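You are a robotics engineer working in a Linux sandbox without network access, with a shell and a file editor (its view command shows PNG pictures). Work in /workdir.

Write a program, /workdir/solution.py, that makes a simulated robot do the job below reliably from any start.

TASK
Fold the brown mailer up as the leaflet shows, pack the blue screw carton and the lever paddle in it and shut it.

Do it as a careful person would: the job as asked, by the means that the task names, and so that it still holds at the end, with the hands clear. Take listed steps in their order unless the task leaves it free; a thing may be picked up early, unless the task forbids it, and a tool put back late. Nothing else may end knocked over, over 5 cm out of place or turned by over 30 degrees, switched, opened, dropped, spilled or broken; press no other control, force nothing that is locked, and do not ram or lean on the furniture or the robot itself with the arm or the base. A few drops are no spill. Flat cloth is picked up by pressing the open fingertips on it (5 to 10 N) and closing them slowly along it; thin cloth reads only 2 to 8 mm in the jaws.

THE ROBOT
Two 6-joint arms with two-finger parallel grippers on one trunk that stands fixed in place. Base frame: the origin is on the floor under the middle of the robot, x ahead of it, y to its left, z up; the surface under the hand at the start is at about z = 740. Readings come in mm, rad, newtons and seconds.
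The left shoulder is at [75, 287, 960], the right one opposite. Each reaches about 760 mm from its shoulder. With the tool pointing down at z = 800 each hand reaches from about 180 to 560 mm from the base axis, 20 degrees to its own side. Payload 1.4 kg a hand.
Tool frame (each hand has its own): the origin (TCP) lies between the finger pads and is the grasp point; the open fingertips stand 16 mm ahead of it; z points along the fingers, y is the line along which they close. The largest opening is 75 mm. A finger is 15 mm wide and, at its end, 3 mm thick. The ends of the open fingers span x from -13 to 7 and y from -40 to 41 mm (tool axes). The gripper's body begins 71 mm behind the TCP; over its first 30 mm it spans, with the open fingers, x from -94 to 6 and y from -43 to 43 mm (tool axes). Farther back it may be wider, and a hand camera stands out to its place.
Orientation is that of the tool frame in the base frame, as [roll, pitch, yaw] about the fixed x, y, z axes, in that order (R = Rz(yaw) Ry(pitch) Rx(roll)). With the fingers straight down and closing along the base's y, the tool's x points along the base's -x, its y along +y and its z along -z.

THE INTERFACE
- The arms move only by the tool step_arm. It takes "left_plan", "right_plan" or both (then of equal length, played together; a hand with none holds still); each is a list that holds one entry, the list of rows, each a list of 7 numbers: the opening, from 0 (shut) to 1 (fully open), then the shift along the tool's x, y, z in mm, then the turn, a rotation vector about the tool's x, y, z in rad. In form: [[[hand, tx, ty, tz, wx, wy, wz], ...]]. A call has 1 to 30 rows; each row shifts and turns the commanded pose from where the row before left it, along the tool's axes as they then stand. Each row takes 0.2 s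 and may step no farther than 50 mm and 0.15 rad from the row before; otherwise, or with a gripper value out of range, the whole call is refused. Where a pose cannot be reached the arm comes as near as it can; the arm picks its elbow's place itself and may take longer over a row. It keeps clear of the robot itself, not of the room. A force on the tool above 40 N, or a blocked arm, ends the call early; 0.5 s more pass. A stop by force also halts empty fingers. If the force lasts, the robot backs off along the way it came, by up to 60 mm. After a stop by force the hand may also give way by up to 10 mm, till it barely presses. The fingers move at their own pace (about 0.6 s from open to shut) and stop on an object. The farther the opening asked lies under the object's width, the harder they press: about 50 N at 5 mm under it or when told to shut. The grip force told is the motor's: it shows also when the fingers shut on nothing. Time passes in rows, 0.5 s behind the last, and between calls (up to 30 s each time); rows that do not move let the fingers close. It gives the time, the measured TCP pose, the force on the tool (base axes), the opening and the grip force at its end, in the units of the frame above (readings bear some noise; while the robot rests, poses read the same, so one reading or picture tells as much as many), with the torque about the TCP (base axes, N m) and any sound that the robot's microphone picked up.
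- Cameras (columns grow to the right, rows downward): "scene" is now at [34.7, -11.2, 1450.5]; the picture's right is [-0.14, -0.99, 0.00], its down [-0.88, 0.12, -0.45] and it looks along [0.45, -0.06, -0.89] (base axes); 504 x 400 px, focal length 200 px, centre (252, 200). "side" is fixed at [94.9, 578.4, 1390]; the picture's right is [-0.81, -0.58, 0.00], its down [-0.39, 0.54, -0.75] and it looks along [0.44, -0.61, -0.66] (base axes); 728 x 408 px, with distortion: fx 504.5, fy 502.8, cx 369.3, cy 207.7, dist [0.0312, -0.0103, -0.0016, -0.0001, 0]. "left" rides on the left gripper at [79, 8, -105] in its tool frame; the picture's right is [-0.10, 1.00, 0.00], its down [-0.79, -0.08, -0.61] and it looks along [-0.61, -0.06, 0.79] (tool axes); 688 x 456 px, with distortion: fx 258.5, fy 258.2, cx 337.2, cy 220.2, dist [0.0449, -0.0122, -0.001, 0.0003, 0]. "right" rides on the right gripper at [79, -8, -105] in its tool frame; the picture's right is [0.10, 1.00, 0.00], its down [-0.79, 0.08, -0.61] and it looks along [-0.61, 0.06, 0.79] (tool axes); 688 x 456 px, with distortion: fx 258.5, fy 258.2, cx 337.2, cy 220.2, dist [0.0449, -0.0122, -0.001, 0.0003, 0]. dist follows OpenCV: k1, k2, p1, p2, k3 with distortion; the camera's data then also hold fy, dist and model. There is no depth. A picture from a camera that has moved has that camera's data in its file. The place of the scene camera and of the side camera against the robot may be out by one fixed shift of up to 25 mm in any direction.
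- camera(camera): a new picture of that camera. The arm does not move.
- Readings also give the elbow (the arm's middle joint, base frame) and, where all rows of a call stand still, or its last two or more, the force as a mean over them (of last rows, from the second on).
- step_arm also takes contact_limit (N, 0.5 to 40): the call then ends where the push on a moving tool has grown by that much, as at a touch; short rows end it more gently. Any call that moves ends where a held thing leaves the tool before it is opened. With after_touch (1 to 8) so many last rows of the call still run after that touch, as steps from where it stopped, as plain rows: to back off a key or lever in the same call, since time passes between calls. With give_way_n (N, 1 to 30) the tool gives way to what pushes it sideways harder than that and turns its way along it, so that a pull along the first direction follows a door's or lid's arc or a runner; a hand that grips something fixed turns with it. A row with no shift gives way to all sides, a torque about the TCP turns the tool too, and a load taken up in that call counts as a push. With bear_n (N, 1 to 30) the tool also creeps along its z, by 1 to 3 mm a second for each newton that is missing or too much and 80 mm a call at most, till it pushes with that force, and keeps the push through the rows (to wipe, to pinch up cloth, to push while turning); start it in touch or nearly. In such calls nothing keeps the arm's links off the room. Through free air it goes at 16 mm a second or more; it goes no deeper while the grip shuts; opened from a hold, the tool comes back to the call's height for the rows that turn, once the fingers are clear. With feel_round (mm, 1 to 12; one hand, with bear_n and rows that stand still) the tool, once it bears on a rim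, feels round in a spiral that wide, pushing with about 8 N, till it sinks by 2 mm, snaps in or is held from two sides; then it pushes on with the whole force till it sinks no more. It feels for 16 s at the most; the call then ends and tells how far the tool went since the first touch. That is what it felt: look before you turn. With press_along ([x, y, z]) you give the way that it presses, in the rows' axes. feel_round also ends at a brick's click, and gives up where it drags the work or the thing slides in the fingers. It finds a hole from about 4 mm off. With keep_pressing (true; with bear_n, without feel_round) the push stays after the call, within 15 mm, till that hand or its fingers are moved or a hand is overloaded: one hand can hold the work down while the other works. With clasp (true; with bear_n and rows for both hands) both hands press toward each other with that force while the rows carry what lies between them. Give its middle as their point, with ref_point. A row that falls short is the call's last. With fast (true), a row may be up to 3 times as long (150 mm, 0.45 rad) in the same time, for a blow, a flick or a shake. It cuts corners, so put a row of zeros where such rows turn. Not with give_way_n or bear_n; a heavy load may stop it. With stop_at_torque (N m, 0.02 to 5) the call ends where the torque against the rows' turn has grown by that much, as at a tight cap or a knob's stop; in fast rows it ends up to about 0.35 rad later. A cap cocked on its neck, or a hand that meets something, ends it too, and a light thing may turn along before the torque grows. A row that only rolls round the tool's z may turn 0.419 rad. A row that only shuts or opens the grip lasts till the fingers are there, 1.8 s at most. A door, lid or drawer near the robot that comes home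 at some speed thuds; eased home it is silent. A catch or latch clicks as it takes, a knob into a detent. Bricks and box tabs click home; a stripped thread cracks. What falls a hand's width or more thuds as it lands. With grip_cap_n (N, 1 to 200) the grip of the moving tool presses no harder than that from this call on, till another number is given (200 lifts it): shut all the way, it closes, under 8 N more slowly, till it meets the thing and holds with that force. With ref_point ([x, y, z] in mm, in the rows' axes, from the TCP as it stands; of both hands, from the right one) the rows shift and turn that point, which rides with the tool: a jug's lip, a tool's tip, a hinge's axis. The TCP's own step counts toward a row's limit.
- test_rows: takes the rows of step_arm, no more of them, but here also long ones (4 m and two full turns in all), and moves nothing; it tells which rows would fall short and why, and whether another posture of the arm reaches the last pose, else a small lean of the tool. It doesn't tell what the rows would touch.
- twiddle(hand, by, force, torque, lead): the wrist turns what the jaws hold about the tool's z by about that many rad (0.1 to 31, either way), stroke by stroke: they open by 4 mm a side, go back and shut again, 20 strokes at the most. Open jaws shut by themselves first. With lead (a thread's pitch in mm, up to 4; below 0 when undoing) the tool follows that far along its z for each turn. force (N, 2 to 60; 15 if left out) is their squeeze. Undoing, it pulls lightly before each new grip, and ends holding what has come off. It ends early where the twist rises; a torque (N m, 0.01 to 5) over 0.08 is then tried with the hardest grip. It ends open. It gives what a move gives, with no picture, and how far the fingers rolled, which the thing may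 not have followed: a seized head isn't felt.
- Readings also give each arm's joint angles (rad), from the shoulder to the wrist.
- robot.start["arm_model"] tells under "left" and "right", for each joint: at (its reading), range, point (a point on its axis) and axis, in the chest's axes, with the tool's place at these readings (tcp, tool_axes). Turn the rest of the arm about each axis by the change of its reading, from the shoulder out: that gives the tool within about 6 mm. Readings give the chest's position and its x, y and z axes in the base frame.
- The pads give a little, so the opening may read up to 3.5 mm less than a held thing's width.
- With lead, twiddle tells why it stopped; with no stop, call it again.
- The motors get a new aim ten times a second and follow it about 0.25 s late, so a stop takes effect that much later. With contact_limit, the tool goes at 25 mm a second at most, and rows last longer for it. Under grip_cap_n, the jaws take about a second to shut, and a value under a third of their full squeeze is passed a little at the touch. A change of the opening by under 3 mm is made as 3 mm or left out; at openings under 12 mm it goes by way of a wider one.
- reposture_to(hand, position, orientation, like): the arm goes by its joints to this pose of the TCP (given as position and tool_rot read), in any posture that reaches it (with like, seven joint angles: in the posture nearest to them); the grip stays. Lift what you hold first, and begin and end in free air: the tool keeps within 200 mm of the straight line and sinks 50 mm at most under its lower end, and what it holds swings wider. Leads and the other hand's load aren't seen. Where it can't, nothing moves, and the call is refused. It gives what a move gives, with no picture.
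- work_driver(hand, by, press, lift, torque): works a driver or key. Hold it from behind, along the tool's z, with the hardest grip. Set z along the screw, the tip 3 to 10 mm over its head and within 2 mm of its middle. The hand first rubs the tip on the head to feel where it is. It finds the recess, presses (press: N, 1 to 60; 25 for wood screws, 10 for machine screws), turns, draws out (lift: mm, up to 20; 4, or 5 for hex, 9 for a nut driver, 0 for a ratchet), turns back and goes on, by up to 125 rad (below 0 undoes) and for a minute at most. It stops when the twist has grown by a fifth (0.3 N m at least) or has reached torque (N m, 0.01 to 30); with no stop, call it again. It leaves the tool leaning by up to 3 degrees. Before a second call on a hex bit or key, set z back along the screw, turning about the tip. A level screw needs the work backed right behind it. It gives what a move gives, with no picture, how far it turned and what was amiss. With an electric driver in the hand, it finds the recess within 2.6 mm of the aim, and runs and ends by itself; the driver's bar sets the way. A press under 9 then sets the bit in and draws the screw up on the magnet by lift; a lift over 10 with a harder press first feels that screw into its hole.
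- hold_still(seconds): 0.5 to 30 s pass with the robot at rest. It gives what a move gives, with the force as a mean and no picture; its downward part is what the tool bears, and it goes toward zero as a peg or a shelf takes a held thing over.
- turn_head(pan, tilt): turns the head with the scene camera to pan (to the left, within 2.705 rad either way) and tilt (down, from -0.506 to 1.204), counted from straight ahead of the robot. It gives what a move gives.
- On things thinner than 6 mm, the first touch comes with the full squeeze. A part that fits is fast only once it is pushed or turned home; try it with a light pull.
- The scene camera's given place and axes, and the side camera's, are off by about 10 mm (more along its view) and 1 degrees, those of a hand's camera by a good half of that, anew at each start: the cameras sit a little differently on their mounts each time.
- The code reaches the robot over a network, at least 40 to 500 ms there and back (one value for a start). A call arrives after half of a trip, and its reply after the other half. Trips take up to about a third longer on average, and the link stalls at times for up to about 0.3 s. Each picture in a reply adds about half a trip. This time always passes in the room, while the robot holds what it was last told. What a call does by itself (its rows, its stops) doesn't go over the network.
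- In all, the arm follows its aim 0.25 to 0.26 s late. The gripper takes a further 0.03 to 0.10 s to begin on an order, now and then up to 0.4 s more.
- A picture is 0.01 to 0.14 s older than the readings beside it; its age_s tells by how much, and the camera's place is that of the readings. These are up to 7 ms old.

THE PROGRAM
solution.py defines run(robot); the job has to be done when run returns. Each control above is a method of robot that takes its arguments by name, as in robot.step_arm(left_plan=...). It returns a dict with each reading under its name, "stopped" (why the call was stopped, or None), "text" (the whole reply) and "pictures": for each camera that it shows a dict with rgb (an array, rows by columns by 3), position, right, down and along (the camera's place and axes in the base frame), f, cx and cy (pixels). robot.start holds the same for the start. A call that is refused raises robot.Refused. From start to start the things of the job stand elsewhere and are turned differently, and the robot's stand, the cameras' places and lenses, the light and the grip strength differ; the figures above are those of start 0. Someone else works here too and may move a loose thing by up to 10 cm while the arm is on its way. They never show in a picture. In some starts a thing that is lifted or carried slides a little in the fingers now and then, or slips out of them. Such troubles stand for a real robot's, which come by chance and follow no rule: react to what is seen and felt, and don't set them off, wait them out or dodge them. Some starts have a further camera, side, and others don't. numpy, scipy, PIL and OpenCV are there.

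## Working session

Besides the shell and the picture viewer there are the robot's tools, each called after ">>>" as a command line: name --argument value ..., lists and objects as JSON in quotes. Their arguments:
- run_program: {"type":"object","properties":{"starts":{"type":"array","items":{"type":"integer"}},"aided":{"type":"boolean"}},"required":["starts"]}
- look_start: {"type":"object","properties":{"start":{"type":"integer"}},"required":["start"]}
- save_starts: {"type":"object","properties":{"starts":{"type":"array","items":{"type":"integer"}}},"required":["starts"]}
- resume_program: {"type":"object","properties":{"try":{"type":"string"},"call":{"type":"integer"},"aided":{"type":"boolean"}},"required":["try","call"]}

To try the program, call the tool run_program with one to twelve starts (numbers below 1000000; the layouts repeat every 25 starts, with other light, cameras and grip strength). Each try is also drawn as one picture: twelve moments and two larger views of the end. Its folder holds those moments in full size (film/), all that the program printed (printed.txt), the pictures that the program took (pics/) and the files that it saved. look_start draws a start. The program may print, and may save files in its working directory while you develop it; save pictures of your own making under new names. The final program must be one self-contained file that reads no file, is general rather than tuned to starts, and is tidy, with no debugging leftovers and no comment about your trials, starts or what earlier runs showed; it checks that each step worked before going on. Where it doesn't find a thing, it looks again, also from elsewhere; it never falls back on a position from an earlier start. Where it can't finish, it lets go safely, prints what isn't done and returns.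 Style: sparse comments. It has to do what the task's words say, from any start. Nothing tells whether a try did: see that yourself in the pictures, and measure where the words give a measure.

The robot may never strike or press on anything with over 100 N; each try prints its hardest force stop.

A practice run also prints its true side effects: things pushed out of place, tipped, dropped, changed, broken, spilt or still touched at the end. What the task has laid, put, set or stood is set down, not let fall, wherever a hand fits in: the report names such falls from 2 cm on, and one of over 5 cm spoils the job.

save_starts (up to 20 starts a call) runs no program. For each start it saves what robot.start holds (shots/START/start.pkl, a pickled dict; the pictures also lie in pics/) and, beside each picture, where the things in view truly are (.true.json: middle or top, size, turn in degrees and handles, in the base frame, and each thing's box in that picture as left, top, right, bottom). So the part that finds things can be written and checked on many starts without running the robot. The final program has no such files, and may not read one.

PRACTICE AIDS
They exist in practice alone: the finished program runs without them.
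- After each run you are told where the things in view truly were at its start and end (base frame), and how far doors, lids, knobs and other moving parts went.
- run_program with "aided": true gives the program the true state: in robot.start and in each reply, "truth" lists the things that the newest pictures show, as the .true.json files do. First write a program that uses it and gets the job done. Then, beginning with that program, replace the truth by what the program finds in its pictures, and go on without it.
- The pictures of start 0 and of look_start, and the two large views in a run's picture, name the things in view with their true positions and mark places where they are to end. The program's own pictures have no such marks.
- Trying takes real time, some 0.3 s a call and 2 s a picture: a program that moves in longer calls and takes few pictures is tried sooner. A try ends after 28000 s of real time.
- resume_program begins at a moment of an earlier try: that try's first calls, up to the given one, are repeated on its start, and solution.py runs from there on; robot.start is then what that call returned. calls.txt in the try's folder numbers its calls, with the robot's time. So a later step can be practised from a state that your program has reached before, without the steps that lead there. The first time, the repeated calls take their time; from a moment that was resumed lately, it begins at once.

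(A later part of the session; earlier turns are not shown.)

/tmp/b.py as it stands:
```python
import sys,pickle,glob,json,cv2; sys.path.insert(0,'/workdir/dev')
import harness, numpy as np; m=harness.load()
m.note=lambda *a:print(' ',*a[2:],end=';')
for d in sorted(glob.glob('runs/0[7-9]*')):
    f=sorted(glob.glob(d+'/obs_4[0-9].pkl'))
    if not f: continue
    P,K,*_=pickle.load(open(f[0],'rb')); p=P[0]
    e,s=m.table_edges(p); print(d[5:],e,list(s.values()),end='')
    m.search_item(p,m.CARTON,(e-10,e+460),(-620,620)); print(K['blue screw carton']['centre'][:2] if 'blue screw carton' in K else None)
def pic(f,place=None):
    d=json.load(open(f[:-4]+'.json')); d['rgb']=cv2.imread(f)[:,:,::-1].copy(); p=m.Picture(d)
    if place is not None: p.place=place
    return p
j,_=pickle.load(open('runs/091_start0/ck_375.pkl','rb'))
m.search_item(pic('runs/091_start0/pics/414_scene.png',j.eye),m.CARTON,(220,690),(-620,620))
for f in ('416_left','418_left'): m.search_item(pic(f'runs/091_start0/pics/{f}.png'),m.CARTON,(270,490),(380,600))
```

>>> run_program --starts '[92,93,94,95,96,97,98,99,100,101,102,103]' --aided true

```text
start 92: the program ran to its end; ended at 972 s after 488 calls; force stops 1, the hardest at 40 N; side effects: none; picture: runs/119_start92/film.png
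truly, at the start (base frame, mm): brown mailer middle [357.0, -41.0, 741.0], turned -51.0 degrees; blue screw carton middle [348.0, 232.0, 750.0], turned 166.0 degrees; brown mailer inside top [360.0, -39.0, 743.0], turned -51.0 degrees; lever paddle middle [270.0, -320.0, 748.0], turned 40.0 degrees; brown mailer left outer wall middle [277.0, 57.0, 741.0], turned to -0.0 degrees (shut 90.0, open 0.0); brown mailer left wall top middle [254.0, 85.0, 741.0], turned to 0.0 degrees (shut 90.0, open 0.0); brown mailer left inner wall middle [232.0, 112.0, 741.0], turned to 0.0 degrees (shut 90.0, open 0.0); brown mailer left front ear middle [216.0, -7.0, 741.0], turned to -0.0 degrees (shut 90.0, open 0.0); brown mailer left back ear middle [352.0, 103.0, 741.0], turned to 0.0 degrees (shut 90.0, open 0.0); brown mailer front wall middle [288.0, -97.0, 741.0], turned to 0.0 degrees (shut 90.0, open 0.0); brown mailer right front ear middle [361.0, -186.0, 741.0], turned to -0.0 degrees (shut 90.0, open 0.0); brown mailer back wall middle [426.0, 15.0, 741.0], turned to -0.0 degrees (shut 90.0, open 0.0); brown mailer left lid wing middle [427.0, 153.0, 741.0], turned to 0.0 degrees (shut 90.0, open 0.0); brown mailer right outer wall middle [436.0, -139.0, 741.0], turned to -0.0 degrees (shut 90.0, open 0.0); brown mailer lid middle [494.0, 70.0, 741.0], turned to -0.0 degrees (shut 90.0, open 0.0); brown mailer right wall top middle [459.0, -167.0, 741.0], turned to 0.0 degrees (shut 90.0, open 0.0)
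truly, at the end (base frame, mm): brown mailer middle [482.0, -14.0, 741.0], turned -84.0 degrees; blue screw carton middle [484.0, 20.0, 753.0], turned -175.0 degrees; brown mailer inside top [486.0, -14.0, 743.0], turned -84.0 degrees; lever paddle middle [492.0, -49.0, 751.0], turned 4.0 degrees; brown mailer right front ear middle [460.0, -107.0, 773.0], turned to 89.5 degrees (shut 90.0, open 0.0); brown mailer right wall top middle [492.0, -104.0, 807.0], turned to 89.0 degrees (shut 90.0, open 0.0)
truly, parts that move: brown mailer left outer wall turns from 90 (shut) to 0 (open) degrees: -0 at the start, -0.7 to 90.7 on the way, 89.6 at the end; brown mailer left wall top turns from 90 (shut) to 0 (open) degrees: 0 at the start, -0.3 to 83.5 on the way, 83.3 at the end; brown mailer left inner wall turns from 90 (shut) to 0 (open) degrees: 0 at the start, 0 to 109.1 on the way, 96 at the end; brown mailer left front ear turns from 90 (shut) to 0 (open) degrees: -0 at the start, -66.7 to 153.6 on the way, 89.5 at the end; brown mailer left back ear turns from 90 (shut) to 0 (open) degrees: 0 at the start, -32.8 to 172 on the way, 89.5 at the end; brown mailer front wall turns from 90 (shut) to 0 (open) degrees: 0 at the start, 0 to 157.6 on the way, 89.3 at the end; brown mailer right front ear turns from 90 (shut) to 0 (open) degrees: -0 at the start, -60.4 to 156 on the way, 89.5 at the end; brown mailer back wall turns from 90 (shut) to 0 (open) degrees: -0 at the start, -0 to 148.2 on the way, 90.9 at the end

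start 93: the program ran to its end; ended at 1005 s after 547 calls; force stops 1, the hardest at 40 N; side effects: none; picture: runs/119_start93/film.png
truly, at the start (base frame, mm): brown mailer middle [464.0, 69.0, 741.0], turned -78.0 degrees; blue screw carton middle [563.0, 434.0, 750.0], turned 68.0 degrees; brown mailer inside top [468.0, 70.0, 743.0], turned -78.0 degrees; lever paddle middle [475.0, -302.0, 748.0], turned -13.0 degrees; brown mailer left inner wall middle [424.0, 262.0, 741.0], turned to 0.0 degrees (shut 90.0, open 0.0); brown mailer left wall top middle [431.0, 228.0, 741.0], turned to 0.0 degrees (shut 90.0, open 0.0); brown mailer left front ear middle [355.0, 164.0, 741.0], turned to -0.0 degrees (shut 90.0, open 0.0); brown mailer left outer wall middle [438.0, 193.0, 741.0], turned to -0.0 degrees (shut 90.0, open 0.0); brown mailer right inner wall middle [504.0, -124.0, 741.0], turned to 0.0 degrees (shut 90.0, open 0.0)
truly, at the end (base frame, mm): brown mailer middle [480.0, -4.0, 741.0], turned -82.0 degrees; blue screw carton middle [471.0, 28.0, 753.0], turned 8.0 degrees; brown mailer inside top [484.0, -3.0, 743.0], turned -82.0 degrees; lever paddle middle [489.0, -35.0, 751.0], turned 2.0 degrees; brown mailer right front ear middle [460.0, -97.0, 773.0], turned to 89.5 degrees (shut 90.0, open 0.0); brown mailer right wall top middle [492.0, -93.0, 807.0], turned to 88.7 degrees (shut 90.0, open 0.0); brown mailer left wall top middle [467.0, 86.0, 807.0], turned to 89.7 degrees (shut 90.0, open 0.0)
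truly, parts that move: brown mailer left inner wall turns from 90 (shut) to 0 (open) degrees: 0 at the start, -0.5 to 105.4 on the way, 89.7 at the end; brown mailer left wall top turns from 90 (shut) to 0 (open) degrees: 0 at the start, -3.7 to 98.7 on the way, 89.7 at the end; brown mailer left front ear turns from 90 (shut) to 0 (open) degrees: -0 at the start, -67.7 to 149.4 on the way, 89.5 at the end; brown mailer left outer wall turns from 90 (shut) to 0 (open) degrees: -0 at the start, -0.5 to 90.6 on the way, 89.6 at the end; brown mailer right inner wall turns from 90 (shut) to 0 (open) degrees: 0 at the start, -0.1 to 116.8 on the way, 90.7 at the end; brown mailer left back ear turns from 90 (shut) to 0 (open) degrees: 0 at the start, -48.4 to 170.2 on the way, 89.5 at the end; brown mailer front wall turns from 90 (shut) to 0 (open) degrees: 0 at the start, 0 to 157.9 on the way, 89.3 at the end; brown mailer back wall turns from 90 (shut) to 0 (open) degrees: -0 at the start, -0 to 152.5 on the way, 90.9 at the end

start 94: the program ran to its end; ended at 923 s after 487 calls; force stops 2, the hardest at 40 N; side effects: none; picture: runs/119_start94/film.png
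truly, at the start (base frame, mm): brown mailer middle [338.0, -75.0, 741.0], turned -67.0 degrees; blue screw carton middle [257.0, 211.0, 750.0], turned -113.0 degrees; brown mailer inside top [342.0, -73.0, 743.0], turned -67.0 degrees; lever paddle middle [513.0, -335.0, 748.0], turned -167.0 degrees; brown mailer left wall top middle [274.0, 74.0, 741.0], turned to 0.0 degrees (shut 90.0, open 0.0); brown mailer left outer wall middle [288.0, 41.0, 741.0], turned to -0.0 degrees (shut 90.0, open 0.0); brown mailer left inner wall middle [260.0, 106.0, 741.0], turned to 0.0 degrees (shut 90.0, open 0.0); brown mailer left front ear middle [212.0, -4.0, 741.0], turned to -0.0 degrees (shut 90.0, open 0.0); brown mailer left back ear middle [373.0, 66.0, 741.0], turned to 0.0 degrees (shut 90.0, open 0.0); brown mailer front wall middle [257.0, -110.0, 741.0], turned to 0.0 degrees (shut 90.0, open 0.0); brown mailer back wall middle [420.0, -39.0, 741.0], turned to -0.0 degrees (shut 90.0, open 0.0); brown mailer left lid wing middle [458.0, 93.0, 741.0], turned to 0.0 degrees (shut 90.0, open 0.0); brown mailer lid middle [500.0, -4.0, 741.0], turned to -0.0 degrees (shut 90.0, open 0.0); brown mailer right outer wall middle [388.0, -190.0, 741.0], turned to -0.0 degrees (shut 90.0, open 0.0); brown mailer right front ear middle [304.0, -215.0, 741.0], turned to -0.0 degrees (shut 90.0, open 0.0); brown mailer right back ear middle [464.0, -145.0, 741.0], turned to 0.0 degrees (shut 90.0, open 0.0)
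truly, at the end (base frame, mm): brown mailer middle [472.0, -10.0, 741.0], turned -86.0 degrees; blue screw carton middle [470.0, 23.0, 753.0], turned 4.0 degrees; brown mailer inside top [476.0, -9.0, 743.0], turned -86.0 degrees; lever paddle middle [480.0, -44.0, 751.0], turned -179.0 degrees; brown mailer right front ear middle [447.0, -102.0, 773.0], turned to 89.5 degrees (shut 90.0, open 0.0); brown mailer right wall top middle [478.0, -100.0, 807.0], turned to 88.6 degrees (shut 90.0, open 0.0)
truly, parts that move: brown mailer left wall top turns from 90 (shut) to 0 (open) degrees: 0 at the start, -0.1 to 98.9 on the way, 85.2 at the end; brown mailer left outer wall turns from 90 (shut) to 0 (open) degrees: -0 at the start, -0.6 to 90.5 on the way, 89.6 at the end; brown mailer left inner wall turns from 90 (shut) to 0 (open) degrees: 0 at the start, 0 to 111 on the way, 94.1 at the end; brown mailer left front ear turns from 90 (shut) to 0 (open) degrees: -0 at the start, -69 to 153.8 on the way, 89.5 at the end; brown mailer left back ear turns from 90 (shut) to 0 (open) degrees: 0 at the start, -34.2 to 170.9 on the way, 89.5 at the end; brown mailer front wall turns from 90 (shut) to 0 (open) degrees: 0 at the start, 0 to 158.3 on the way, 89.3 at the end; brown mailer back wall turns from 90 (shut) to 0 (open) degrees: -0 at the start, -0 to 148.6 on the way, 90.9 at the end; brown mailer left lid wing turns from 90 (shut) to 0 (open) degrees: 0 at the start, -0.7 to 172 on the way, 103.2 at the end

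start 95: the program ran to its end; ended at 915 s after 523 calls; force stops 1, the hardest at 40 N; side effects: none; picture: runs/119_start95/film.png
truly, at the start (base frame, mm): brown mailer middle [371.0, 19.0, 741.0], turned -121.0 degrees; blue screw carton middle [306.0, 284.0, 750.0], turned -162.0 degrees; brown mailer inside top [374.0, 17.0, 743.0], turned -121.0 degrees; lever paddle middle [279.0, -282.0, 748.0], turned 33.0 degrees; brown mailer left front ear middle [355.0, 162.0, 741.0], turned to -0.0 degrees (shut 90.0, open 0.0); brown mailer front wall middle [295.0, 65.0, 741.0], turned to 0.0 degrees (shut 90.0, open 0.0); brown mailer right outer wall middle [306.0, -89.0, 741.0], turned to -0.0 degrees (shut 90.0, open 0.0); brown mailer right wall top middle [287.0, -120.0, 741.0], turned to 0.0 degrees (shut 90.0, open 0.0); brown mailer right front ear middle [236.0, -34.0, 741.0], turned to -0.0 degrees (shut 90.0, open 0.0); brown mailer left outer wall middle [436.0, 127.0, 741.0], turned to -0.0 degrees (shut 90.0, open 0.0); brown mailer right inner wall middle [269.0, -150.0, 741.0], turned to 0.0 degrees (shut 90.0, open 0.0); brown mailer left wall top middle [455.0, 157.0, 741.0], turned to 0.0 degrees (shut 90.0, open 0.0); brown mailer left inner wall middle [473.0, 187.0, 741.0], turned to 0.0 degrees (shut 90.0, open 0.0); brown mailer right back ear middle [386.0, -125.0, 741.0], turned to 0.0 degrees (shut 90.0, open 0.0); brown mailer left back ear middle [505.0, 72.0, 741.0], turned to 0.0 degrees (shut 90.0, open 0.0); brown mailer back wall middle [447.0, -27.0, 741.0], turned to -0.0 degrees (shut 90.0, open 0.0)
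truly, at the end (base frame, mm): brown mailer middle [485.0, -5.0, 741.0], turned -85.0 degrees; blue screw carton middle [475.0, 32.0, 753.0], turned -178.0 degrees; brown mailer inside top [489.0, -4.0, 743.0], turned -85.0 degrees; lever paddle middle [495.0, -51.0, 751.0], turned -3.0 degrees; brown mailer left wall top middle [477.0, 85.0, 807.0], turned to 89.5 degrees (shut 90.0, open 0.0)
truly, parts that move: brown mailer left front ear turns from 90 (shut) to 0 (open) degrees: -0 at the start, -59 to 157.8 on the way, 89.5 at the end; brown mailer front wall turns from 90 (shut) to 0 (open) degrees: 0 at the start, 0 to 157.2 on the way, 89.3 at the end; brown mailer right outer wall turns from 90 (shut) to 0 (open) degrees: -0 at the start, -0.1 to 90.4 on the way, 89.6 at the end; brown mailer right wall top turns from 90 (shut) to 0 (open) degrees: 0 at the start, -0.4 to 92.8 on the way, 91.3 at the end; brown mailer right front ear turns from 90 (shut) to 0 (open) degrees: -0 at the start, -65.5 to 155.2 on the way, 89.5 at the end; brown mailer left outer wall turns from 90 (shut) to 0 (open) degrees: -0 at the start, -0.9 to 90.5 on the way, 89.6 at the end; brown mailer right inner wall turns from 90 (shut) to 0 (open) degrees: 0 at the start, 0 to 112.9 on the way, 88.1 at the end; brown mailer left wall top turns from 90 (shut) to 0 (open) degrees: 0 at the start, -0.1 to 99.2 on the way, 89.5 at the end

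start 96: the program ran to its end; ended at 771 s after 337 calls; force stops 1, the hardest at 40 N; side effects: none; picture: runs/119_start96/film.png
truly, at the start (base frame, mm): brown mailer middle [474.0, -111.0, 741.0], turned -98.0 degrees; blue screw carton middle [452.0, 204.0, 750.0], turned -177.0 degrees; brown mailer inside top [478.0, -112.0, 743.0], turned -98.0 degrees; lever paddle middle [512.0, -486.0, 748.0], turned -46.0 degrees; brown mailer right front ear middle [371.0, -212.0, 741.0], turned to -0.0 degrees (shut 90.0, open 0.0); brown mailer left front ear middle [404.0, 15.0, 741.0], turned to -0.0 degrees (shut 90.0, open 0.0); brown mailer right wall top middle [451.0, -272.0, 741.0], turned to 0.0 degrees (shut 90.0, open 0.0); brown mailer right outer wall middle [456.0, -236.0, 741.0], turned to -0.0 degrees (shut 90.0, open 0.0); brown mailer right inner wall middle [446.0, -306.0, 741.0], turned to 0.0 degrees (shut 90.0, open 0.0); brown mailer front wall middle [387.0, -98.0, 741.0], turned to 0.0 degrees (shut 90.0, open 0.0); brown mailer left outer wall middle [493.0, 13.0, 741.0], turned to -0.0 degrees (shut 90.0, open 0.0); brown mailer left wall top middle [498.0, 49.0, 741.0], turned to 0.0 degrees (shut 90.0, open 0.0); brown mailer left inner wall middle [503.0, 84.0, 741.0], turned to 0.0 degrees (shut 90.0, open 0.0); brown mailer right back ear middle [544.0, -238.0, 741.0], turned to 0.0 degrees (shut 90.0, open 0.0); brown mailer back wall middle [563.0, -124.0, 741.0], turned to -0.0 degrees (shut 90.0, open 0.0); brown mailer left back ear middle [578.0, -10.0, 741.0], turned to 0.0 degrees (shut 90.0, open 0.0)
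truly, at the end (base frame, mm): brown mailer middle [426.0, 16.0, 741.0], turned -94.0 degrees; blue screw carton middle [401.0, 399.0, 750.0], turned 180.0 degrees; brown mailer inside top [430.0, 15.0, 743.0], turned -94.0 degrees; lever paddle middle [512.0, -486.0, 748.0], turned -46.0 degrees; brown mailer left inner wall middle [441.0, 212.0, 742.0], turned to -0.0 degrees (shut 90.0, open 0.0); brown mailer right inner wall middle [411.0, -181.0, 742.0], turned to -0.1 degrees (shut 90.0, open 0.0); brown mailer left wall top middle [439.0, 177.0, 742.0], turned to -0.0 degrees (shut 90.0, open 0.0); brown mailer right wall top middle [414.0, -146.0, 742.0], turned to -0.1 degrees (shut 90.0, open 0.0); brown mailer left front ear middle [397.0, 111.0, 776.0], turned to 83.6 degrees (shut 90.0, open 0.0); brown mailer left outer wall middle [436.0, 141.0, 742.0], turned to 0.1 degrees (shut 90.0, open 0.0); brown mailer right outer wall middle [417.0, -110.0, 742.0], turned to 0.1 degrees (shut 90.0, open 0.0); brown mailer right front ear middle [383.0, -72.0, 776.0], turned to 88.2 degrees (shut 90.0, open 0.0)
truly, parts that move: brown mailer right front ear turns from 90 (shut) to 0 (open) degrees: -0 at the start, -68.8 to 151.6 on the way, 88.2 at the end; brown mailer left front ear turns from 90 (shut) to 0 (open) degrees: -0 at the start, -62.7 to 153.7 on the way, 83.6 at the end; brown mailer right wall top turns from 90 (shut) to 0 (open) degrees: 0 at the start, -0.1 to 0 on the way, -0.1 at the end; brown mailer right outer wall turns from 90 (shut) to 0 (open) degrees: -0 at the start, -0.4 to 0.4 on the way, 0.1 at the end; brown mailer right inner wall turns from 90 (shut) to 0 (open) degrees: 0 at the start, -0.1 to 0 on the way, -0.1 at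 the end; brown mailer front wall turns from 90 (shut) to 0 (open) degrees: 0 at the start, 0 to 158.2 on the way, 81 at the end; brown mailer left outer wall turns from 90 (shut) to 0 (open) degrees: -0 at the start, -0 to 0.8 on the way, 0.1 at the end; brown mailer left wall top turns from 90 (shut) to 0 (open) degrees: 0 at the start, 0 to 0 on the way, -0 at the end

start 97: the program ran to its end; ended at 1057 s after 501 calls; force stops 0; side effects: none; picture: runs/119_start97/film.png
truly, at the start (base frame, mm): brown mailer middle [512.0, -150.0, 741.0], turned 151.0 degrees; blue screw carton middle [454.0, 175.0, 750.0], turned -38.0 degrees; brown mailer inside top [510.0, -153.0, 743.0], turned 151.0 degrees; lever paddle middle [456.0, -500.0, 748.0], turned 20.0 degrees; brown mailer right lid wing middle [333.0, -251.0, 741.0], turned to 0.0 degrees (shut 90.0, open 0.0); brown mailer right back ear middle [369.0, -170.0, 741.0], turned to 0.0 degrees (shut 90.0, open 0.0); brown mailer right inner wall middle [340.0, -53.0, 741.0], turned to 0.0 degrees (shut 90.0, open 0.0); brown mailer lid middle [425.0, -304.0, 741.0], turned to -0.0 degrees (shut 90.0, open 0.0); brown mailer right wall top middle [371.0, -70.0, 741.0], turned to 0.0 degrees (shut 90.0, open 0.0); brown mailer back wall middle [468.0, -227.0, 741.0], turned to -0.0 degrees (shut 90.0, open 0.0); brown mailer tuck flap middle [384.0, -376.0, 741.0], turned to -0.0 degrees (shut 90.0, open 0.0); brown mailer right outer wall middle [402.0, -88.0, 741.0], turned to -0.0 degrees (shut 90.0, open 0.0); brown mailer right front ear middle [455.0, -17.0, 741.0], turned to -0.0 degrees (shut 90.0, open 0.0); brown mailer left lid wing middle [517.0, -356.0, 741.0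], turned to 0.0 degrees (shut 90.0, open 0.0); brown mailer left back ear middle [569.0, -283.0, 741.0], turned to 0.0 degrees (shut 90.0, open 0.0); brown mailer front wall middle [556.0, -73.0, 741.0], turned to 0.0 degrees (shut 90.0, open 0.0)
truly, at the end (base frame, mm): brown mailer middle [466.0, -4.0, 741.0], turned -85.0 degrees; blue screw carton middle [465.0, 32.0, 753.0], turned 6.0 degrees; lever paddle middle [478.0, -43.0, 751.0], turned 0.0 degrees; brown mailer right front ear middle [441.0, -97.0, 773.0], turned to 89.5 degrees (shut 90.0, open 0.0); brown mailer right wall top middle [473.0, -94.0, 807.0], turned to 83.6 degrees (shut 90.0, open 0.0); brown mailer left wall top middle [458.0, 86.0, 807.0], turned to 88.9 degrees (shut 90.0, open 0.0)
truly, parts that move: brown mailer right lid wing turns from 90 (shut) to 0 (open) degrees: 0 at the start, 0 to 172 on the way, 103.1 at the end; brown mailer right back ear turns from 90 (shut) to 0 (open) degrees: 0 at the start, -43.4 to 171.1 on the way, 89.5 at the end; brown mailer right inner wall turns from 90 (shut) to 0 (open) degrees: 0 at the start, 0 to 108.8 on the way, 95.7 at the end; brown mailer lid turns from 90 (shut) to 0 (open) degrees: -0 at the start, -46.4 to 91.5 on the way, 91.5 at the end; brown mailer right wall top turns from 90 (shut) to 0 (open) degrees: 0 at the start, 0 to 85 on the way, 83.6 at the end; brown mailer back wall turns from 90 (shut) to 0 (open) degrees: -0 at the start, -0 to 150.9 on the way, 90.9 at the end; brown mailer tuck flap turns from 90 (shut) to 0 (open) degrees: -0 at the start, -0 to 132.1 on the way, 88.1 at the end; brown mailer right outer wall turns from 90 (shut) to 0 (open) degrees: -0 at the start, -0.4 to 90.4 on the way, 89.6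 at the end

start 98: the program ran to its end; ended at 1121 s after 546 calls; force stops 0; side effects: none; picture: runs/119_start98/film.png
truly, at the start (base frame, mm): brown mailer middle [434.0, 96.0, 741.0], turned -130.0 degrees; blue screw carton middle [424.0, 425.0, 750.0], turned -148.0 degrees; brown mailer inside top [437.0, 93.0, 743.0], turned -130.0 degrees; lever paddle middle [398.0, -224.0, 748.0], turned -114.0 degrees; brown mailer right inner wall middle [307.0, -55.0, 741.0], turned to 0.0 degrees (shut 90.0, open 0.0); brown mailer right wall top middle [330.0, -28.0, 741.0], turned to -0.0 degrees (shut 90.0, open 0.0); brown mailer right outer wall middle [353.0, -1.0, 741.0], turned to -0.0 degrees (shut 90.0, open 0.0); brown mailer right front ear middle [293.0, 64.0, 741.0], turned to -0.0 degrees (shut 90.0, open 0.0); brown mailer right back ear middle [427.0, -48.0, 741.0], turned to 0.0 degrees (shut 90.0, open 0.0); brown mailer front wall middle [365.0, 153.0, 741.0], turned to 0.0 degrees (shut 90.0, open 0.0); brown mailer left front ear middle [440.0, 240.0, 741.0], turned to -0.0 degrees (shut 90.0, open 0.0); brown mailer right lid wing middle [501.0, -99.0, 741.0], turned to 0.0 degrees (shut 90.0, open 0.0); brown mailer back wall middle [502.0, 39.0, 741.0], turned to -0.0 degrees (shut 90.0, open 0.0); brown mailer left outer wall middle [514.0, 193.0, 741.0], turned to -0.0 degrees (shut 90.0, open 0.0); brown mailer lid middle [569.0, -17.0, 741.0], turned to -0.0 degrees (shut 90.0, open 0.0); brown mailer left wall top middle [537.0, 220.0, 741.0], turned to 0.0 degrees (shut 90.0, open 0.0)
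truly, at the end (base frame, mm): brown mailer middle [470.0, -18.0, 741.0], turned -89.0 degrees; blue screw carton middle [469.0, 21.0, 753.0], turned -179.0 degrees; brown mailer inside top [474.0, -18.0, 743.0], turned -89.0 degrees; lever paddle middle [472.0, -57.0, 751.0], turned -179.0 degrees; brown mailer right wall top middle [472.0, -108.0, 807.0], turned to 87.4 degrees (shut 90.0, open 0.0); brown mailer right front ear middle [441.0, -109.0, 773.0], turned to 89.5 degrees (shut 90.0, open 0.0); brown mailer right outer wall middle [472.0, -111.0, 774.0], turned to 89.6 degrees (shut 90.0, open 0.0); brown mailer right inner wall middle [472.0, -104.0, 775.0], turned to 91.9 degrees (shut 90.0, open 0.0)
truly, parts that move: brown mailer right inner wall turns from 90 (shut) to 0 (open) degrees: 0 at the start, -0.1 to 112.1 on the way, 91.9 at the end; brown mailer right wall top turns from 90 (shut) to 0 (open) degrees: -0 at the start, -0 to 88.9 on the way, 87.4 at the end; brown mailer right outer wall turns from 90 (shut) to 0 (open) degrees: -0 at the start, -0.4 to 90.4 on the way, 89.6 at the end; brown mailer right front ear turns from 90 (shut) to 0 (open) degrees: -0 at the start, -69.5 to 154.2 on the way, 89.5 at the end; brown mailer right back ear turns from 90 (shut) to 0 (open) degrees: 0 at the start, -58.9 to 170.1 on the way, 89.5 at the end; brown mailer front wall turns from 90 (shut) to 0 (open) degrees: 0 at the start, 0 to 158.4 on the way, 89.3 at the end; brown mailer left front ear turns from 90 (shut) to 0 (open) degrees: -0 at the start, -62.8 to 156.3 on the way, 89.5 at the end; brown mailer right lid wing turns from 90 (shut) to 0 (open) degrees: 0 at the start, 0 to 172 on the way, 103.2 at the end

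start 99: the program ran to its end; ended at 1062 s after 558 calls; force stops 2, the hardest at 40 N; side effects: none; picture: runs/119_start99/film.png
truly, at the start (base frame, mm): brown mailer middle [446.0, -204.0, 741.0], turned -36.0 degrees; blue screw carton middle [433.0, 177.0, 750.0], turned -47.0 degrees; brown mailer inside top [449.0, -200.0, 743.0], turned -36.0 degrees; lever paddle middle [390.0, -438.0, 748.0], turned -60.0 degrees; brown mailer front wall middle [394.0, -276.0, 741.0], turned to 0.0 degrees (shut 90.0, open 0.0); brown mailer left front ear middle [302.0, -207.0, 741.0], turned to -0.0 degrees (shut 90.0, open 0.0); brown mailer left outer wall middle [344.0, -130.0, 741.0], turned to -0.0 degrees (shut 90.0, open 0.0); brown mailer right front ear middle [488.0, -342.0, 741.0], turned to -0.0 degrees (shut 90.0, open 0.0); brown mailer left wall top middle [315.0, -109.0, 741.0], turned to 0.0 degrees (shut 90.0, open 0.0); brown mailer left inner wall middle [287.0, -88.0, 741.0], turned to 0.0 degrees (shut 90.0, open 0.0); brown mailer right outer wall middle [549.0, -277.0, 741.0], turned to -0.0 degrees (shut 90.0, open 0.0); brown mailer left back ear middle [404.0, -65.0, 741.0], turned to 0.0 degrees (shut 90.0, open 0.0); brown mailer back wall middle [499.0, -131.0, 741.0], turned to -0.0 degrees (shut 90.0, open 0.0); brown mailer right wall top middle [578.0, -298.0, 741.0], turned to 0.0 degrees (shut 90.0, open 0.0); brown mailer right inner wall middle [606.0, -319.0, 741.0], turned to 0.0 degrees (shut 90.0, open 0.0); brown mailer right back ear middle [591.0, -200.0, 741.0], turned to 0.0 degrees (shut 90.0, open 0.0)
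truly, at the end (base frame, mm): brown mailer middle [477.0, -7.0, 741.0], turned -84.0 degrees; blue screw carton middle [473.0, 29.0, 753.0], turned 8.0 degrees; brown mailer inside top [481.0, -7.0, 743.0], turned -84.0 degrees; lever paddle middle [485.0, -46.0, 751.0], turned 4.0 degrees; brown mailer left wall top middle [468.0, 82.0, 806.0], turned to 93.2 degrees (shut 90.0, open 0.0); brown mailer right front ear middle [455.0, -100.0, 773.0], turned to 89.5 degrees (shut 90.0, open 0.0); brown mailer left front ear middle [436.0, 79.0, 773.0], turned to 89.5 degrees (shut 90.0, open 0.0); brown mailer right wall top middle [487.0, -97.0, 807.0], turned to 89.2 degrees (shut 90.0, open 0.0)
truly, parts that move: brown mailer front wall turns from 90 (shut) to 0 (open) degrees: 0 at the start, -0.2 to 159.3 on the way, 89.3 at the end; brown mailer left front ear turns from 90 (shut) to 0 (open) degrees: -0 at the start, -72.1 to 155.6 on the way, 89.5 at the end; brown mailer left outer wall turns from 90 (shut) to 0 (open) degrees: -0 at the start, -0.1 to 90.5 on the way, 89.6 at the end; brown mailer right front ear turns from 90 (shut) to 0 (open) degrees: -0 at the start, -64.2 to 156 on the way, 89.5 at the end; brown mailer left wall top turns from 90 (shut) to 0 (open) degrees: 0 at the start, -0.2 to 99.2 on the way, 93.2 at the end; brown mailer left inner wall turns from 90 (shut) to 0 (open) degrees: 0 at the start, -0.5 to 109.2 on the way, 86.2 at the end; brown mailer right outer wall turns from 90 (shut) to 0 (open) degrees: -0 at the start, -0.1 to 90.4 on the way, 89.6 at the end; brown mailer left back ear turns from 90 (shut) to 0 (open) degrees: 0 at the start, -35.4 to 171.7 on the way, 89.5 at the end

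start 100: the program ran to its end; ended at 924 s after 482 calls; force stops 1, the hardest at 40 N; side effects: none; picture: runs/119_start100/film.png
truly, at the start (base frame, mm): brown mailer middle [409.0, -14.0, 741.0], turned -60.0 degrees; blue screw carton middle [405.0, 286.0, 750.0], turned 154.0 degrees; brown mailer inside top [412.0, -12.0, 743.0], turned -60.0 degrees; lever paddle middle [398.0, -335.0, 748.0], turned -112.0 degrees; brown mailer left wall top middle [329.0, 127.0, 741.0], turned to 0.0 degrees (shut 90.0, open 0.0); brown mailer left outer wall middle [346.0, 95.0, 741.0], turned to -0.0 degrees (shut 90.0, open 0.0); brown mailer left inner wall middle [311.0, 157.0, 741.0], turned to 0.0 degrees (shut 90.0, open 0.0); brown mailer front wall middle [332.0, -58.0, 741.0], turned to 0.0 degrees (shut 90.0, open 0.0); brown mailer left front ear middle [276.0, 43.0, 741.0], turned to -0.0 degrees (shut 90.0, open 0.0); brown mailer right front ear middle [390.0, -157.0, 741.0], turned to -0.0 degrees (shut 90.0, open 0.0); brown mailer left back ear middle [428.0, 129.0, 741.0], turned to 0.0 degrees (shut 90.0, open 0.0); brown mailer right outer wall middle [471.0, -123.0, 741.0], turned to -0.0 degrees (shut 90.0, open 0.0); brown mailer right wall top middle [489.0, -155.0, 741.0], turned to 0.0 degrees (shut 90.0, open 0.0); brown mailer back wall middle [486.0, 30.0, 741.0], turned to -0.0 degrees (shut 90.0, open 0.0); brown mailer right inner wall middle [506.0, -185.0, 741.0], turned to 0.0 degrees (shut 90.0, open 0.0); brown mailer left lid wing middle [510.0, 166.0, 741.0], turned to 0.0 degrees (shut 90.0, open 0.0)
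truly, at the end (base frame, mm): brown mailer middle [494.0, -14.0, 741.0], turned -87.0 degrees; blue screw carton middle [493.0, 21.0, 753.0], turned 179.0 degrees; brown mailer inside top [498.0, -14.0, 743.0], turned -87.0 degrees; lever paddle middle [498.0, -53.0, 751.0], turned -177.0 degrees; brown mailer right front ear middle [466.0, -106.0, 773.0], turned to 89.5 degrees (shut 90.0, open 0.0); brown mailer right wall top middle [498.0, -104.0, 807.0], turned to 86.1 degrees (shut 90.0, open 0.0); brown mailer right outer wall middle [498.0, -108.0, 774.0], turned to 89.6 degrees (shut 90.0, open 0.0)
truly, parts that move: brown mailer left wall top turns from 90 (shut) to 0 (open) degrees: 0 at the start, -0.4 to 99 on the way, 85 at the end; brown mailer left outer wall turns from 90 (shut) to 0 (open) degrees: -0 at the start, -0.4 to 90.5 on the way, 89.6 at the end; brown mailer left inner wall turns from 90 (shut) to 0 (open) degrees: 0 at the start, -0.4 to 109.8 on the way, 94.4 at the end; brown mailer front wall turns from 90 (shut) to 0 (open) degrees: 0 at the start, 0 to 158.1 on the way, 89.3 at the end; brown mailer left front ear turns from 90 (shut) to 0 (open) degrees: -0 at the start, -68.3 to 157.5 on the way, 89.5 at the end; brown mailer right front ear turns from 90 (shut) to 0 (open) degrees: -0 at the start, -62.7 to 159.1 on the way, 89.5 at the end; brown mailer left back ear turns from 90 (shut) to 0 (open) degrees: 0 at the start, -27.1 to 165.6 on the way, 89.5 at the end; brown mailer right outer wall turns from 90 (shut) to 0 (open) degrees: -0 at the start, -0.1 to 90.4 on the way, 89.6 at the end

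start 101: the program ran to its end; ended at 1026 s after 500 calls; force stops 2, the hardest at 40 N; side effects: none; picture: runs/119_start101/film.png
truly, at the start (base frame, mm): brown mailer middle [423.0, -30.0, 741.0], turned -71.0 degrees; blue screw carton middle [521.0, 347.0, 750.0], turned 57.0 degrees; brown mailer inside top [427.0, -29.0, 743.0], turned -71.0 degrees; lever paddle middle [348.0, -388.0, 748.0], turned -156.0 degrees; brown mailer right front ear middle [379.0, -168.0, 741.0], turned to -0.0 degrees (shut 90.0, open 0.0); brown mailer front wall middle [340.0, -60.0, 741.0], turned to 0.0 degrees (shut 90.0, open 0.0); brown mailer right outer wall middle [465.0, -149.0, 741.0], turned to -0.0 degrees (shut 90.0, open 0.0); brown mailer right wall top middle [477.0, -183.0, 741.0], turned to 0.0 degrees (shut 90.0, open 0.0); brown mailer right inner wall middle [489.0, -216.0, 741.0], turned to 0.0 degrees (shut 90.0, open 0.0); brown mailer left front ear middle [303.0, 49.0, 741.0], turned to -0.0 degrees (shut 90.0, open 0.0); brown mailer right back ear middle [544.0, -110.0, 741.0], turned to 0.0 degrees (shut 90.0, open 0.0); brown mailer left outer wall middle [382.0, 89.0, 741.0], turned to -0.0 degrees (shut 90.0, open 0.0); brown mailer back wall middle [508.0, -1.0, 741.0], turned to -0.0 degrees (shut 90.0, open 0.0); brown mailer left wall top middle [370.0, 122.0, 741.0], turned to 0.0 degrees (shut 90.0, open 0.0); brown mailer left back ear middle [468.0, 107.0, 741.0], turned to 0.0 degrees (shut 90.0, open 0.0); brown mailer left inner wall middle [358.0, 156.0, 741.0], turned to 0.0 degrees (shut 90.0, open 0.0)
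truly, at the end (base frame, mm): brown mailer middle [477.0, -14.0, 741.0], turned -84.0 degrees; blue screw carton middle [479.0, 21.0, 753.0], turned 4.0 degrees; brown mailer inside top [481.0, -14.0, 743.0], turned -84.0 degrees; lever paddle middle [486.0, -45.0, 751.0], turned -176.0 degrees; brown mailer right front ear middle [455.0, -107.0, 773.0], turned to 89.5 degrees (shut 90.0, open 0.0); brown mailer right wall top middle [486.0, -104.0, 807.0], turned to 88.6 degrees (shut 90.0, open 0.0)
truly, parts that move: brown mailer right front ear turns from 90 (shut) to 0 (open) degrees: -0 at the start, -62.2 to 153.9 on the way, 89.5 at the end; brown mailer front wall turns from 90 (shut) to 0 (open) degrees: 0 at the start, 0 to 158.2 on the way, 89.3 at the end; brown mailer right outer wall turns from 90 (shut) to 0 (open) degrees: -0 at the start, -0.1 to 90.4 on the way, 89.6 at the end; brown mailer right wall top turns from 90 (shut) to 0 (open) degrees: 0 at the start, 0 to 90 on the way, 88.6 at the end; brown mailer right inner wall turns from 90 (shut) to 0 (open) degrees: 0 at the start, 0 to 107.8 on the way, 90.8 at the end; brown mailer left front ear turns from 90 (shut) to 0 (open) degrees: -0 at the start, -68.9 to 153.9 on the way, 89.5 at the end; brown mailer right back ear turns from 90 (shut) to 0 (open) degrees: 0 at the start, -69.4 to 166.3 on the way, 89.5 at the end; brown mailer left outer wall turns from 90 (shut) to 0 (open) degrees: -0 at the start, -0.3 to 90.6 on the way, 89.6 at the end

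start 102: the program ran to its end; ended at 908 s after 501 calls; force stops 0; side effects: none; picture: runs/119_start102/film.png
truly, at the start (base frame, mm): brown mailer middle [396.0, -123.0, 741.0], turned -104.0 degrees; blue screw carton middle [472.0, 226.0, 750.0], turned 32.0 degrees; brown mailer inside top [400.0, -124.0, 743.0], turned -104.0 degrees; lever paddle middle [532.0, -405.0, 748.0], turned -69.0 degrees; brown mailer right inner wall middle [348.0, -314.0, 741.0], turned to 0.0 degrees (shut 90.0, open 0.0); brown mailer right wall top middle [356.0, -280.0, 741.0], turned to 0.0 degrees (shut 90.0, open 0.0); brown mailer right outer wall middle [365.0, -245.0, 741.0], turned to -0.0 degrees (shut 90.0, open 0.0); brown mailer right front ear middle [283.0, -213.0, 741.0], turned to -0.0 degrees (shut 90.0, open 0.0); brown mailer left inner wall middle [444.0, 68.0, 741.0], turned to 0.0 degrees (shut 90.0, open 0.0); brown mailer right back ear middle [453.0, -256.0, 741.0], turned to 0.0 degrees (shut 90.0, open 0.0); brown mailer left wall top middle [436.0, 34.0, 741.0], turned to 0.0 degrees (shut 90.0, open 0.0); brown mailer left front ear middle [339.0, 10.0, 741.0], turned to -0.0 degrees (shut 90.0, open 0.0)
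truly, at the end (base frame, mm): brown mailer middle [486.0, -11.0, 741.0], turned -85.0 degrees; blue screw carton middle [477.0, 29.0, 753.0], turned 4.0 degrees; brown mailer inside top [490.0, -11.0, 743.0], turned -85.0 degrees; lever paddle middle [499.0, -41.0, 751.0], turned 8.0 degrees; brown mailer right wall top middle [494.0, -101.0, 807.0], turned to 82.1 degrees (shut 90.0, open 0.0)
truly, parts that move: brown mailer right inner wall turns from 90 (shut) to 0 (open) degrees: 0 at the start, 0 to 111.2 on the way, 97.2 at the end; brown mailer right wall top turns from 90 (shut) to 0 (open) degrees: 0 at the start, -0.2 to 83.3 on the way, 82.1 at the end; brown mailer right outer wall turns from 90 (shut) to 0 (open) degrees: -0 at the start, -0.1 to 90.4 on the way, 89.6 at the end; brown mailer right front ear turns from 90 (shut) to 0 (open) degrees: -0 at the start, -68.2 to 153.3 on the way, 89.5 at the end; brown mailer left inner wall turns from 90 (shut) to 0 (open) degrees: 0 at the start, 0 to 109.6 on the way, 89.3 at the end; brown mailer right back ear turns from 90 (shut) to 0 (open) degrees: 0 at the start, -28.5 to 166.9 on the way, 89.5 at the end; brown mailer left wall top turns from 90 (shut) to 0 (open) degrees: 0 at the start, 0 to 98.8 on the way, 90.1 at the end; brown mailer left front ear turns from 90 (shut) to 0 (open) degrees: -0 at the start, -61.9 to 152.7 on the way, 89.5 at the end

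start 103: the program ran to its end; ended at 950 s after 529 calls; force stops 2, the hardest at 40 N; side effects: none; picture: runs/119_start103/film.png
truly, at the start (base frame, mm): brown mailer middle [449.0, -89.0, 741.0], turned -79.0 degrees; blue screw carton middle [570.0, 259.0, 750.0], turned 81.0 degrees; brown mailer inside top [453.0, -88.0, 743.0], turned -79.0 degrees; lever paddle middle [362.0, -327.0, 748.0], turned 29.0 degrees; brown mailer right front ear middle [384.0, -218.0, 741.0], turned to -0.0 degrees (shut 90.0, open 0.0); brown mailer right inner wall middle [485.0, -283.0, 741.0], turned to 0.0 degrees (shut 90.0, open 0.0); brown mailer right wall top middle [478.0, -248.0, 741.0], turned to 0.0 degrees (shut 90.0, open 0.0); brown mailer left inner wall middle [412.0, 105.0, 741.0], turned to 0.0 degrees (shut 90.0, open 0.0); brown mailer right outer wall middle [472.0, -213.0, 741.0], turned to -0.0 degrees (shut 90.0, open 0.0)
truly, at the end (base frame, mm): brown mailer middle [483.0, -17.0, 741.0], turned -84.0 degrees; blue screw carton middle [479.0, 20.0, 753.0], turned 1.0 degrees; brown mailer inside top [487.0, -17.0, 743.0], turned -84.0 degrees; lever paddle middle [493.0, -52.0, 751.0], turned 3.0 degrees; brown mailer right front ear middle [461.0, -110.0, 773.0], turned to 89.5 degrees (shut 90.0, open 0.0); brown mailer left wall top middle [474.0, 72.0, 807.0], turned to 90.1 degrees (shut 90.0, open 0.0); brown mailer right wall top middle [492.0, -107.0, 807.0], turned to 88.5 degrees (shut 90.0, open 0.0)
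truly, parts that move: brown mailer right front ear turns from 90 (shut) to 0 (open) degrees: -0 at the start, -61.9 to 156.5 on the way, 89.5 at the end; brown mailer right inner wall turns from 90 (shut) to 0 (open) degrees: 0 at the start, -0.1 to 109.8 on the way, 90.8 at the end; brown mailer right wall top turns from 90 (shut) to 0 (open) degrees: 0 at the start, -0.4 to 89.9 on the way, 88.5 at the end; brown mailer left inner wall turns from 90 (shut) to 0 (open) degrees: 0 at the start, 0 to 113.5 on the way, 89.2 at the end; brown mailer right outer wall turns from 90 (shut) to 0 (open) degrees: -0 at the start, -0.1 to 90.4 on the way, 89.6 at the end; brown mailer front wall turns from 90 (shut) to 0 (open) degrees: 0 at the start, 0 to 158.2 on the way, 89.3 at the end; brown mailer left wall top turns from 90 (shut) to 0 (open) degrees: 0 at the start, -0.2 to 90.7 on the way, 90.1 at the end; brown mailer left outer wall turns from 90 (shut) to 0 (open) degrees: -0 at the start, -0.3 to 90.7 on the way, 89.6 at the end
```

```bash
cd /workdir && python b.py 12 | sed -E 's/\[(3|4|5|6|7|12|14)@[0-9]+[ 0-9-]*\] ?//g' | cut -c1-260; python b.py 119_96 8-9 190 | head -50
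```

```text
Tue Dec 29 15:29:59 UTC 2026
119_start96 [2@197 52] [8@462 87 84 62 84] 
  FAILED fold the right ears the jaws missed the front ear
 
  FAILED fold the right ears the jaws missed the front ear
 
  FAILED fold the right ears the jaws missed the front ear
 
  FAILED fold the right ears the jaws missed the front ear
 
  FAILED fold the right ears the jaws missed the front ear
 
  ~~~~~~~~^^^^^^^
  File "/workdir/dev/p5_job.py", line 831, in ensure
  raise Failed(f"could not {what}")
  prog.Failed: could not fold the right ears

119_start102 
  FAILED move the screw carton aside the jaws missed the screw carton
 [0.0@124 x2] [2@166 44] [8@407 90 82 67 87] [9@478 87 82 65 88] [10@595 83 96 90] [11@698 90 89 90 82] [13@768] [15@908 92 88 103 103]
119_start95 
  FAILED move the lever paddle aside the hand has lost its load
 [0.2@143 x2] [2@188 41] [8@415 88 83 70 89] [9@484 88 82 65 90 F1] [10@625 91 88 90] [11@707 90 90 90 92] [13@773] [15@915 92 88 103 103]
119_start94 [2@184 39 F1] [8@437 89 82 71 85] [9@511 86 85 66 80] [10@633 90 90 90 F1] [11@718 85 94 90 89] [13@784] [15@923 92 88 103 103]
119_start100 [2@174 42] [8@414 87 85 65 86] [9@485 87 86 62 84] [10@622 87 92 90 F1] [11@708 85 94 90 86] [13@775] [15@924 92 88 103 103]
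119_start103 
  FAILED move the lever paddle aside the hand has lost its load
 [0.2@127 x2] [2@208 42 F2] [8@453 91 81 69 81] [9@524 84 83 66 88] [10@663 89 90 90] [11@739 90 89 90 89] [13@809] [15@950 92 88 103 103]
119_start92 
  FAILED move the lever paddle aside the hand has lost its load
 [0.2@139 x2] [2@188 42 F1] [8@438 91 82 70 83] [9@516 90 84 65 85] [10@646 90 90 90] [11@733 84 96 90 89] [13@809] [15@972 92 88 103 103]
119_start97 [0.4@174 x2] [2@221 45] [8@496 91 84 74 85] [9@579 91 82 66 86] [10@701 85 94 90] [11@804 89 90 90 84] [13@886] [15@1057 92 88 103 103]
119_start101 [2@188 42 F1] [8@447 92 82 78 87] [9@527 88 84 68 84] [10@655 90 90 90 F1] [11@780 89 90 90 89] [13@858] [15@1026 92 88 103 103]
119_start93 [2@172 49 F1] [8@415 89 82 77 81] [9@489 84 83 64 86] [10@619 90 90 90] [11@771 90 90 90 89] [13@847] [15@1005 92 88 103 103]
119_start98 [2@246 44 x2] [8@504 91 85 78 82] [9@583 90 87 65 87] [10@736 88 91 90] [11@867 90 90 90 88] [13@952] [15@1120 92 88 103 103]
119_start99 [2@196 48 F1] [8@445 90 84 71 81] [9@523 85 83 66 87] [10@675 90 89 90] [11@827 93 86 90 89 F1] [13@901] [15@1062 92 88 103 103]
== fold the left ears call 177 t 382.4
#185 obs err [-0.  -0.8] -0.0 moved [0.  0.3] -0.0 share 86 back:80/78 lid:-25/-21 | 
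#187 start | box 0 1 0 |  | tip 23 -17 -60 off -3 -2 -1 F -1 2 -10 o0 g46
#188 end | box 0 1 0 | Lbe=89 | tip 4 -22 27 off -2 5 2 F -3 -4 17 o0 g46
#190 start | box 0 1 0 | Lbe=45 | tip 54 -22 7 off -2 6 1 F -2 -3 12 o0 g46
#191 end | box 0 1 0 | back=62 Lbe=165 | tip -34 -26 6 off -7 -11 -5 F -7 3 -12 o0 g46
#193 back | box 0 1 0 | Lbe=87 | tip 47 -78 39 off -1 -7 -7 F 4 0 15 o0 g46
#194 obs err [-0.1 -1. ] -0.0 moved [-0.1 -0.1] -0.0 share 86 back:63/62 Lbe:89/87 | 
#196 start | box 0 1 0 |  | tip -118 -75 43 off 1 2 1 F 1 0 -7 o54 g0
#197 caught | box 0 1 0 | Lfe=8 | tip -126 -57 44 off 0 -2 1 F -1 15 -4 o5 g0
#198 turned | box 0 2 -1 | front=82 Lfe=154 | tip -55 -45 41 off -5 3 -2 F -2 -5 8 o4 g6
  [ 199 STOP row 4 (left hand): HELD; the comman forces before [2.5, -0.7, -5.9] [0.6, 1.4, 20.7] after [0.8, -1.2, -0.8] [-0.1, -0.7, 4.0] ]
#204 pinched front ear | box 0 2 -1 | front=84 Lfe=96 | tip -87 -15 44 off -2 2 2 F 6 10 -2 o2 g15
#209 obs err [ 0.  -1.6] 0.4 moved [0.1 0.4] -0.5 share 96 back:63/62 lid:-22/-21 Lbe:88/87 | Lfe=84
END 8@462 87 84 62 84
== fold the right ears call 209 t 462.5
#217 obs err [-0.  -1.5] 0.4 moved [-0.   0.1] 0.0 share 83 back:63/62 lid:-22/-21 | 
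#219 start | box 0 2 -0 |  | tip 32 16 -55 off 6 1 4 F -3 6 -66 o0 g32
#220 end | box 0 2 -0 | back=76 Rbe=82 | tip 7 17 32 off 1 -10 7 F -4 6 13 o0 g32
#222 start | box 0 2 -0 | Rbe=41 | tip 57 20 10 off 1 -8 4 F -3 -5 -1 o0 g32
#223 end | box 0 2 -0 | back=65 Rbe=169 | tip -37 24 7 off -11 9 -4 F -8 -2 -13 o0 g32
#225 back | box 0 2 -0 | back=61 Rbe=89 | tip 52 70 42 off 2 -1 -4 F 5 4 15 o0 g32
#226 obs err [-0.1 -1.5] 0.3 moved [-0.1  0. ] -0.1 share 84 back:62/61 Rbe:91/89 | 
#229 start | box 0 2 -0 |  | tip 117 -74 42 off -2 2 -0 F -1 0 9 o54 g0
#230 caught | box 0 1 -1 | front=86 Rfe=9 | tip 128 -56 40 off 2 -1 -2 F -0 14 -1 o5 g0
  [ 231 STOP row 5 (left hand): the force on the tool passed its limit a forces before [1.4, -0.4, 20.0] [-8.8, 0.2, 1.5] after [0.7, 0.5, 2.4] [6.9, 2.6, 0.7] ]
#235 turned | box 2 -2 -2 | back=63 front=90 Rfe=145 | tip 50 -37 54 off -0 12 10 F 2 -8 2 o4 g2
#237 pinched front ear | box 2 -2 -2 | front=85 Rfe=77 | tip 84 -7 52 off -1 10 10 F -14 16 -4 o0 g33
FAILED fold the right ears the jaws missed the front ear
#244 obs err [ 0.5 -1. ] 0.4 moved [-1.4 -1.5] -1.9 share 98 Lfe:82/84 Lbe:88/87 front:100/85 lid:-23/-21 tuck flap:27/22 Rbe:91/89 Rfe:-3/77 back:65/63 | 
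== fold the right ears call 244 t 551.0
#252 obs err [ 0.3 -0.9] 0.4 moved [-0.2  0. ] -0.1 share 84 back:65/63 lid:-23/-21 | 
#257 start | box -0 1 -0 |  | tip 117 -73 49 off -2 4 7 F -10 25 -5 o54 g0
#258 caught | box -0 1 -0 |  | tip 124 -45 50 off -2 11 8 F -6 25 -5 o27 g0
#259 turned | box -0 1 -0 | front=83 Rfe=152 | tip 48 -36 55 off -2 13 11 F 3 -8 2 o4 g0
#261 pinched front ear | box -0 1 -0 | Rfe=102 | tip 83 -5 53 off -3 11 11 F -15 15 -4 o0 g35
FAILED fold the right ears the jaws missed the front ear
#268 obs err [ 0.8 -1.6] 0.1 moved [-2.6  1.2] -0.3 share 97 Lfe:82/84 Lbe:88/87 front:102/83 lid:-21/-21 tuck flap:27/22 Rbe:90/89 Rfe:-3/84 back:64/64 | Rfe=84
== fold the right ears call 268 t 606.7
#276 obs err [ 0.6 -1.3] 0.0 moved [-0.2  0.4] -0.1 share 83 back:64/64 lid:-22/-21 | 
#280 start | box -1 1 -0 |  | tip 118 -75 42 off -1 2 -0 F -12 22 -4 o54 g0
#281 caught | box -1 1 -0 |  | tip 125 -45 48 off -2 10 5 F -5 24 -4 o21 g0
#282 turned | box -1 1 -0 | front=78 Rfe=150 | tip 47 -38 53 off -3 11 10 F 1 -7 3 o4 g0
#284 pinched front ear | box -1 1 -0 | front=81 Rfe=104 | tip 82 -6 53 off -4 10 11 F -14 15 -5 o0 g34
FAILED fold the right ears the jaws missed the front ear
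#291 obs err [ 0.4 -1. ] 0.7 moved [-3.4  2.1] -0.4 share 97 Lfe:82/84 Lbe:88/87 front:106/81 lid:-23/-21 tuck flap:28/22 Rbe:91/89 Rfe:-3/86 back:65/64 | Rfe=86
== fold the right ears call 291 t 662.1
#299 obs err [ 0.2 -0.8] 0.7 moved [-0.2  0.1] -0.0 share 84 back:65/64 lid:-22/-21 | 
#303 start | box -0 1 -1 |  | tip 117 -75 42 off -2 1 -0 F -11 21 -5 o54 g0
#304 caught | box -0 1 -1 |  | tip 122 -46 50 off -4 9 8 F -7 26 -4 o24 g0
```

```bash
cd /workdir && sed -n 228,236p runs/119_start96/calls.txt | cut -c1-200; cat > solution.py <<'E'
import numpy as np
def run(robot):
    s=robot.start
    print('TEXT',s['text'][:1500])
    print({k:v for k,v in s.items() if k.endswith('position')})
    r=robot.step_arm(right_plan=[[[0.06,0,0,0,0,0,0]]*3]); print('after zero rows',r['right_position'],r['left_position'])
    print(r['text'][:900])
E
```

```text
228 511.9 s step_arm
229 513.2 s step_arm
230 516.1 s step_arm
231 518.0 s step_arm
232 520.1 s step_arm
233 521.6 s step_arm
234 522.9 s step_arm
235 528.2 s step_arm
236 531.9 s step_arm
```

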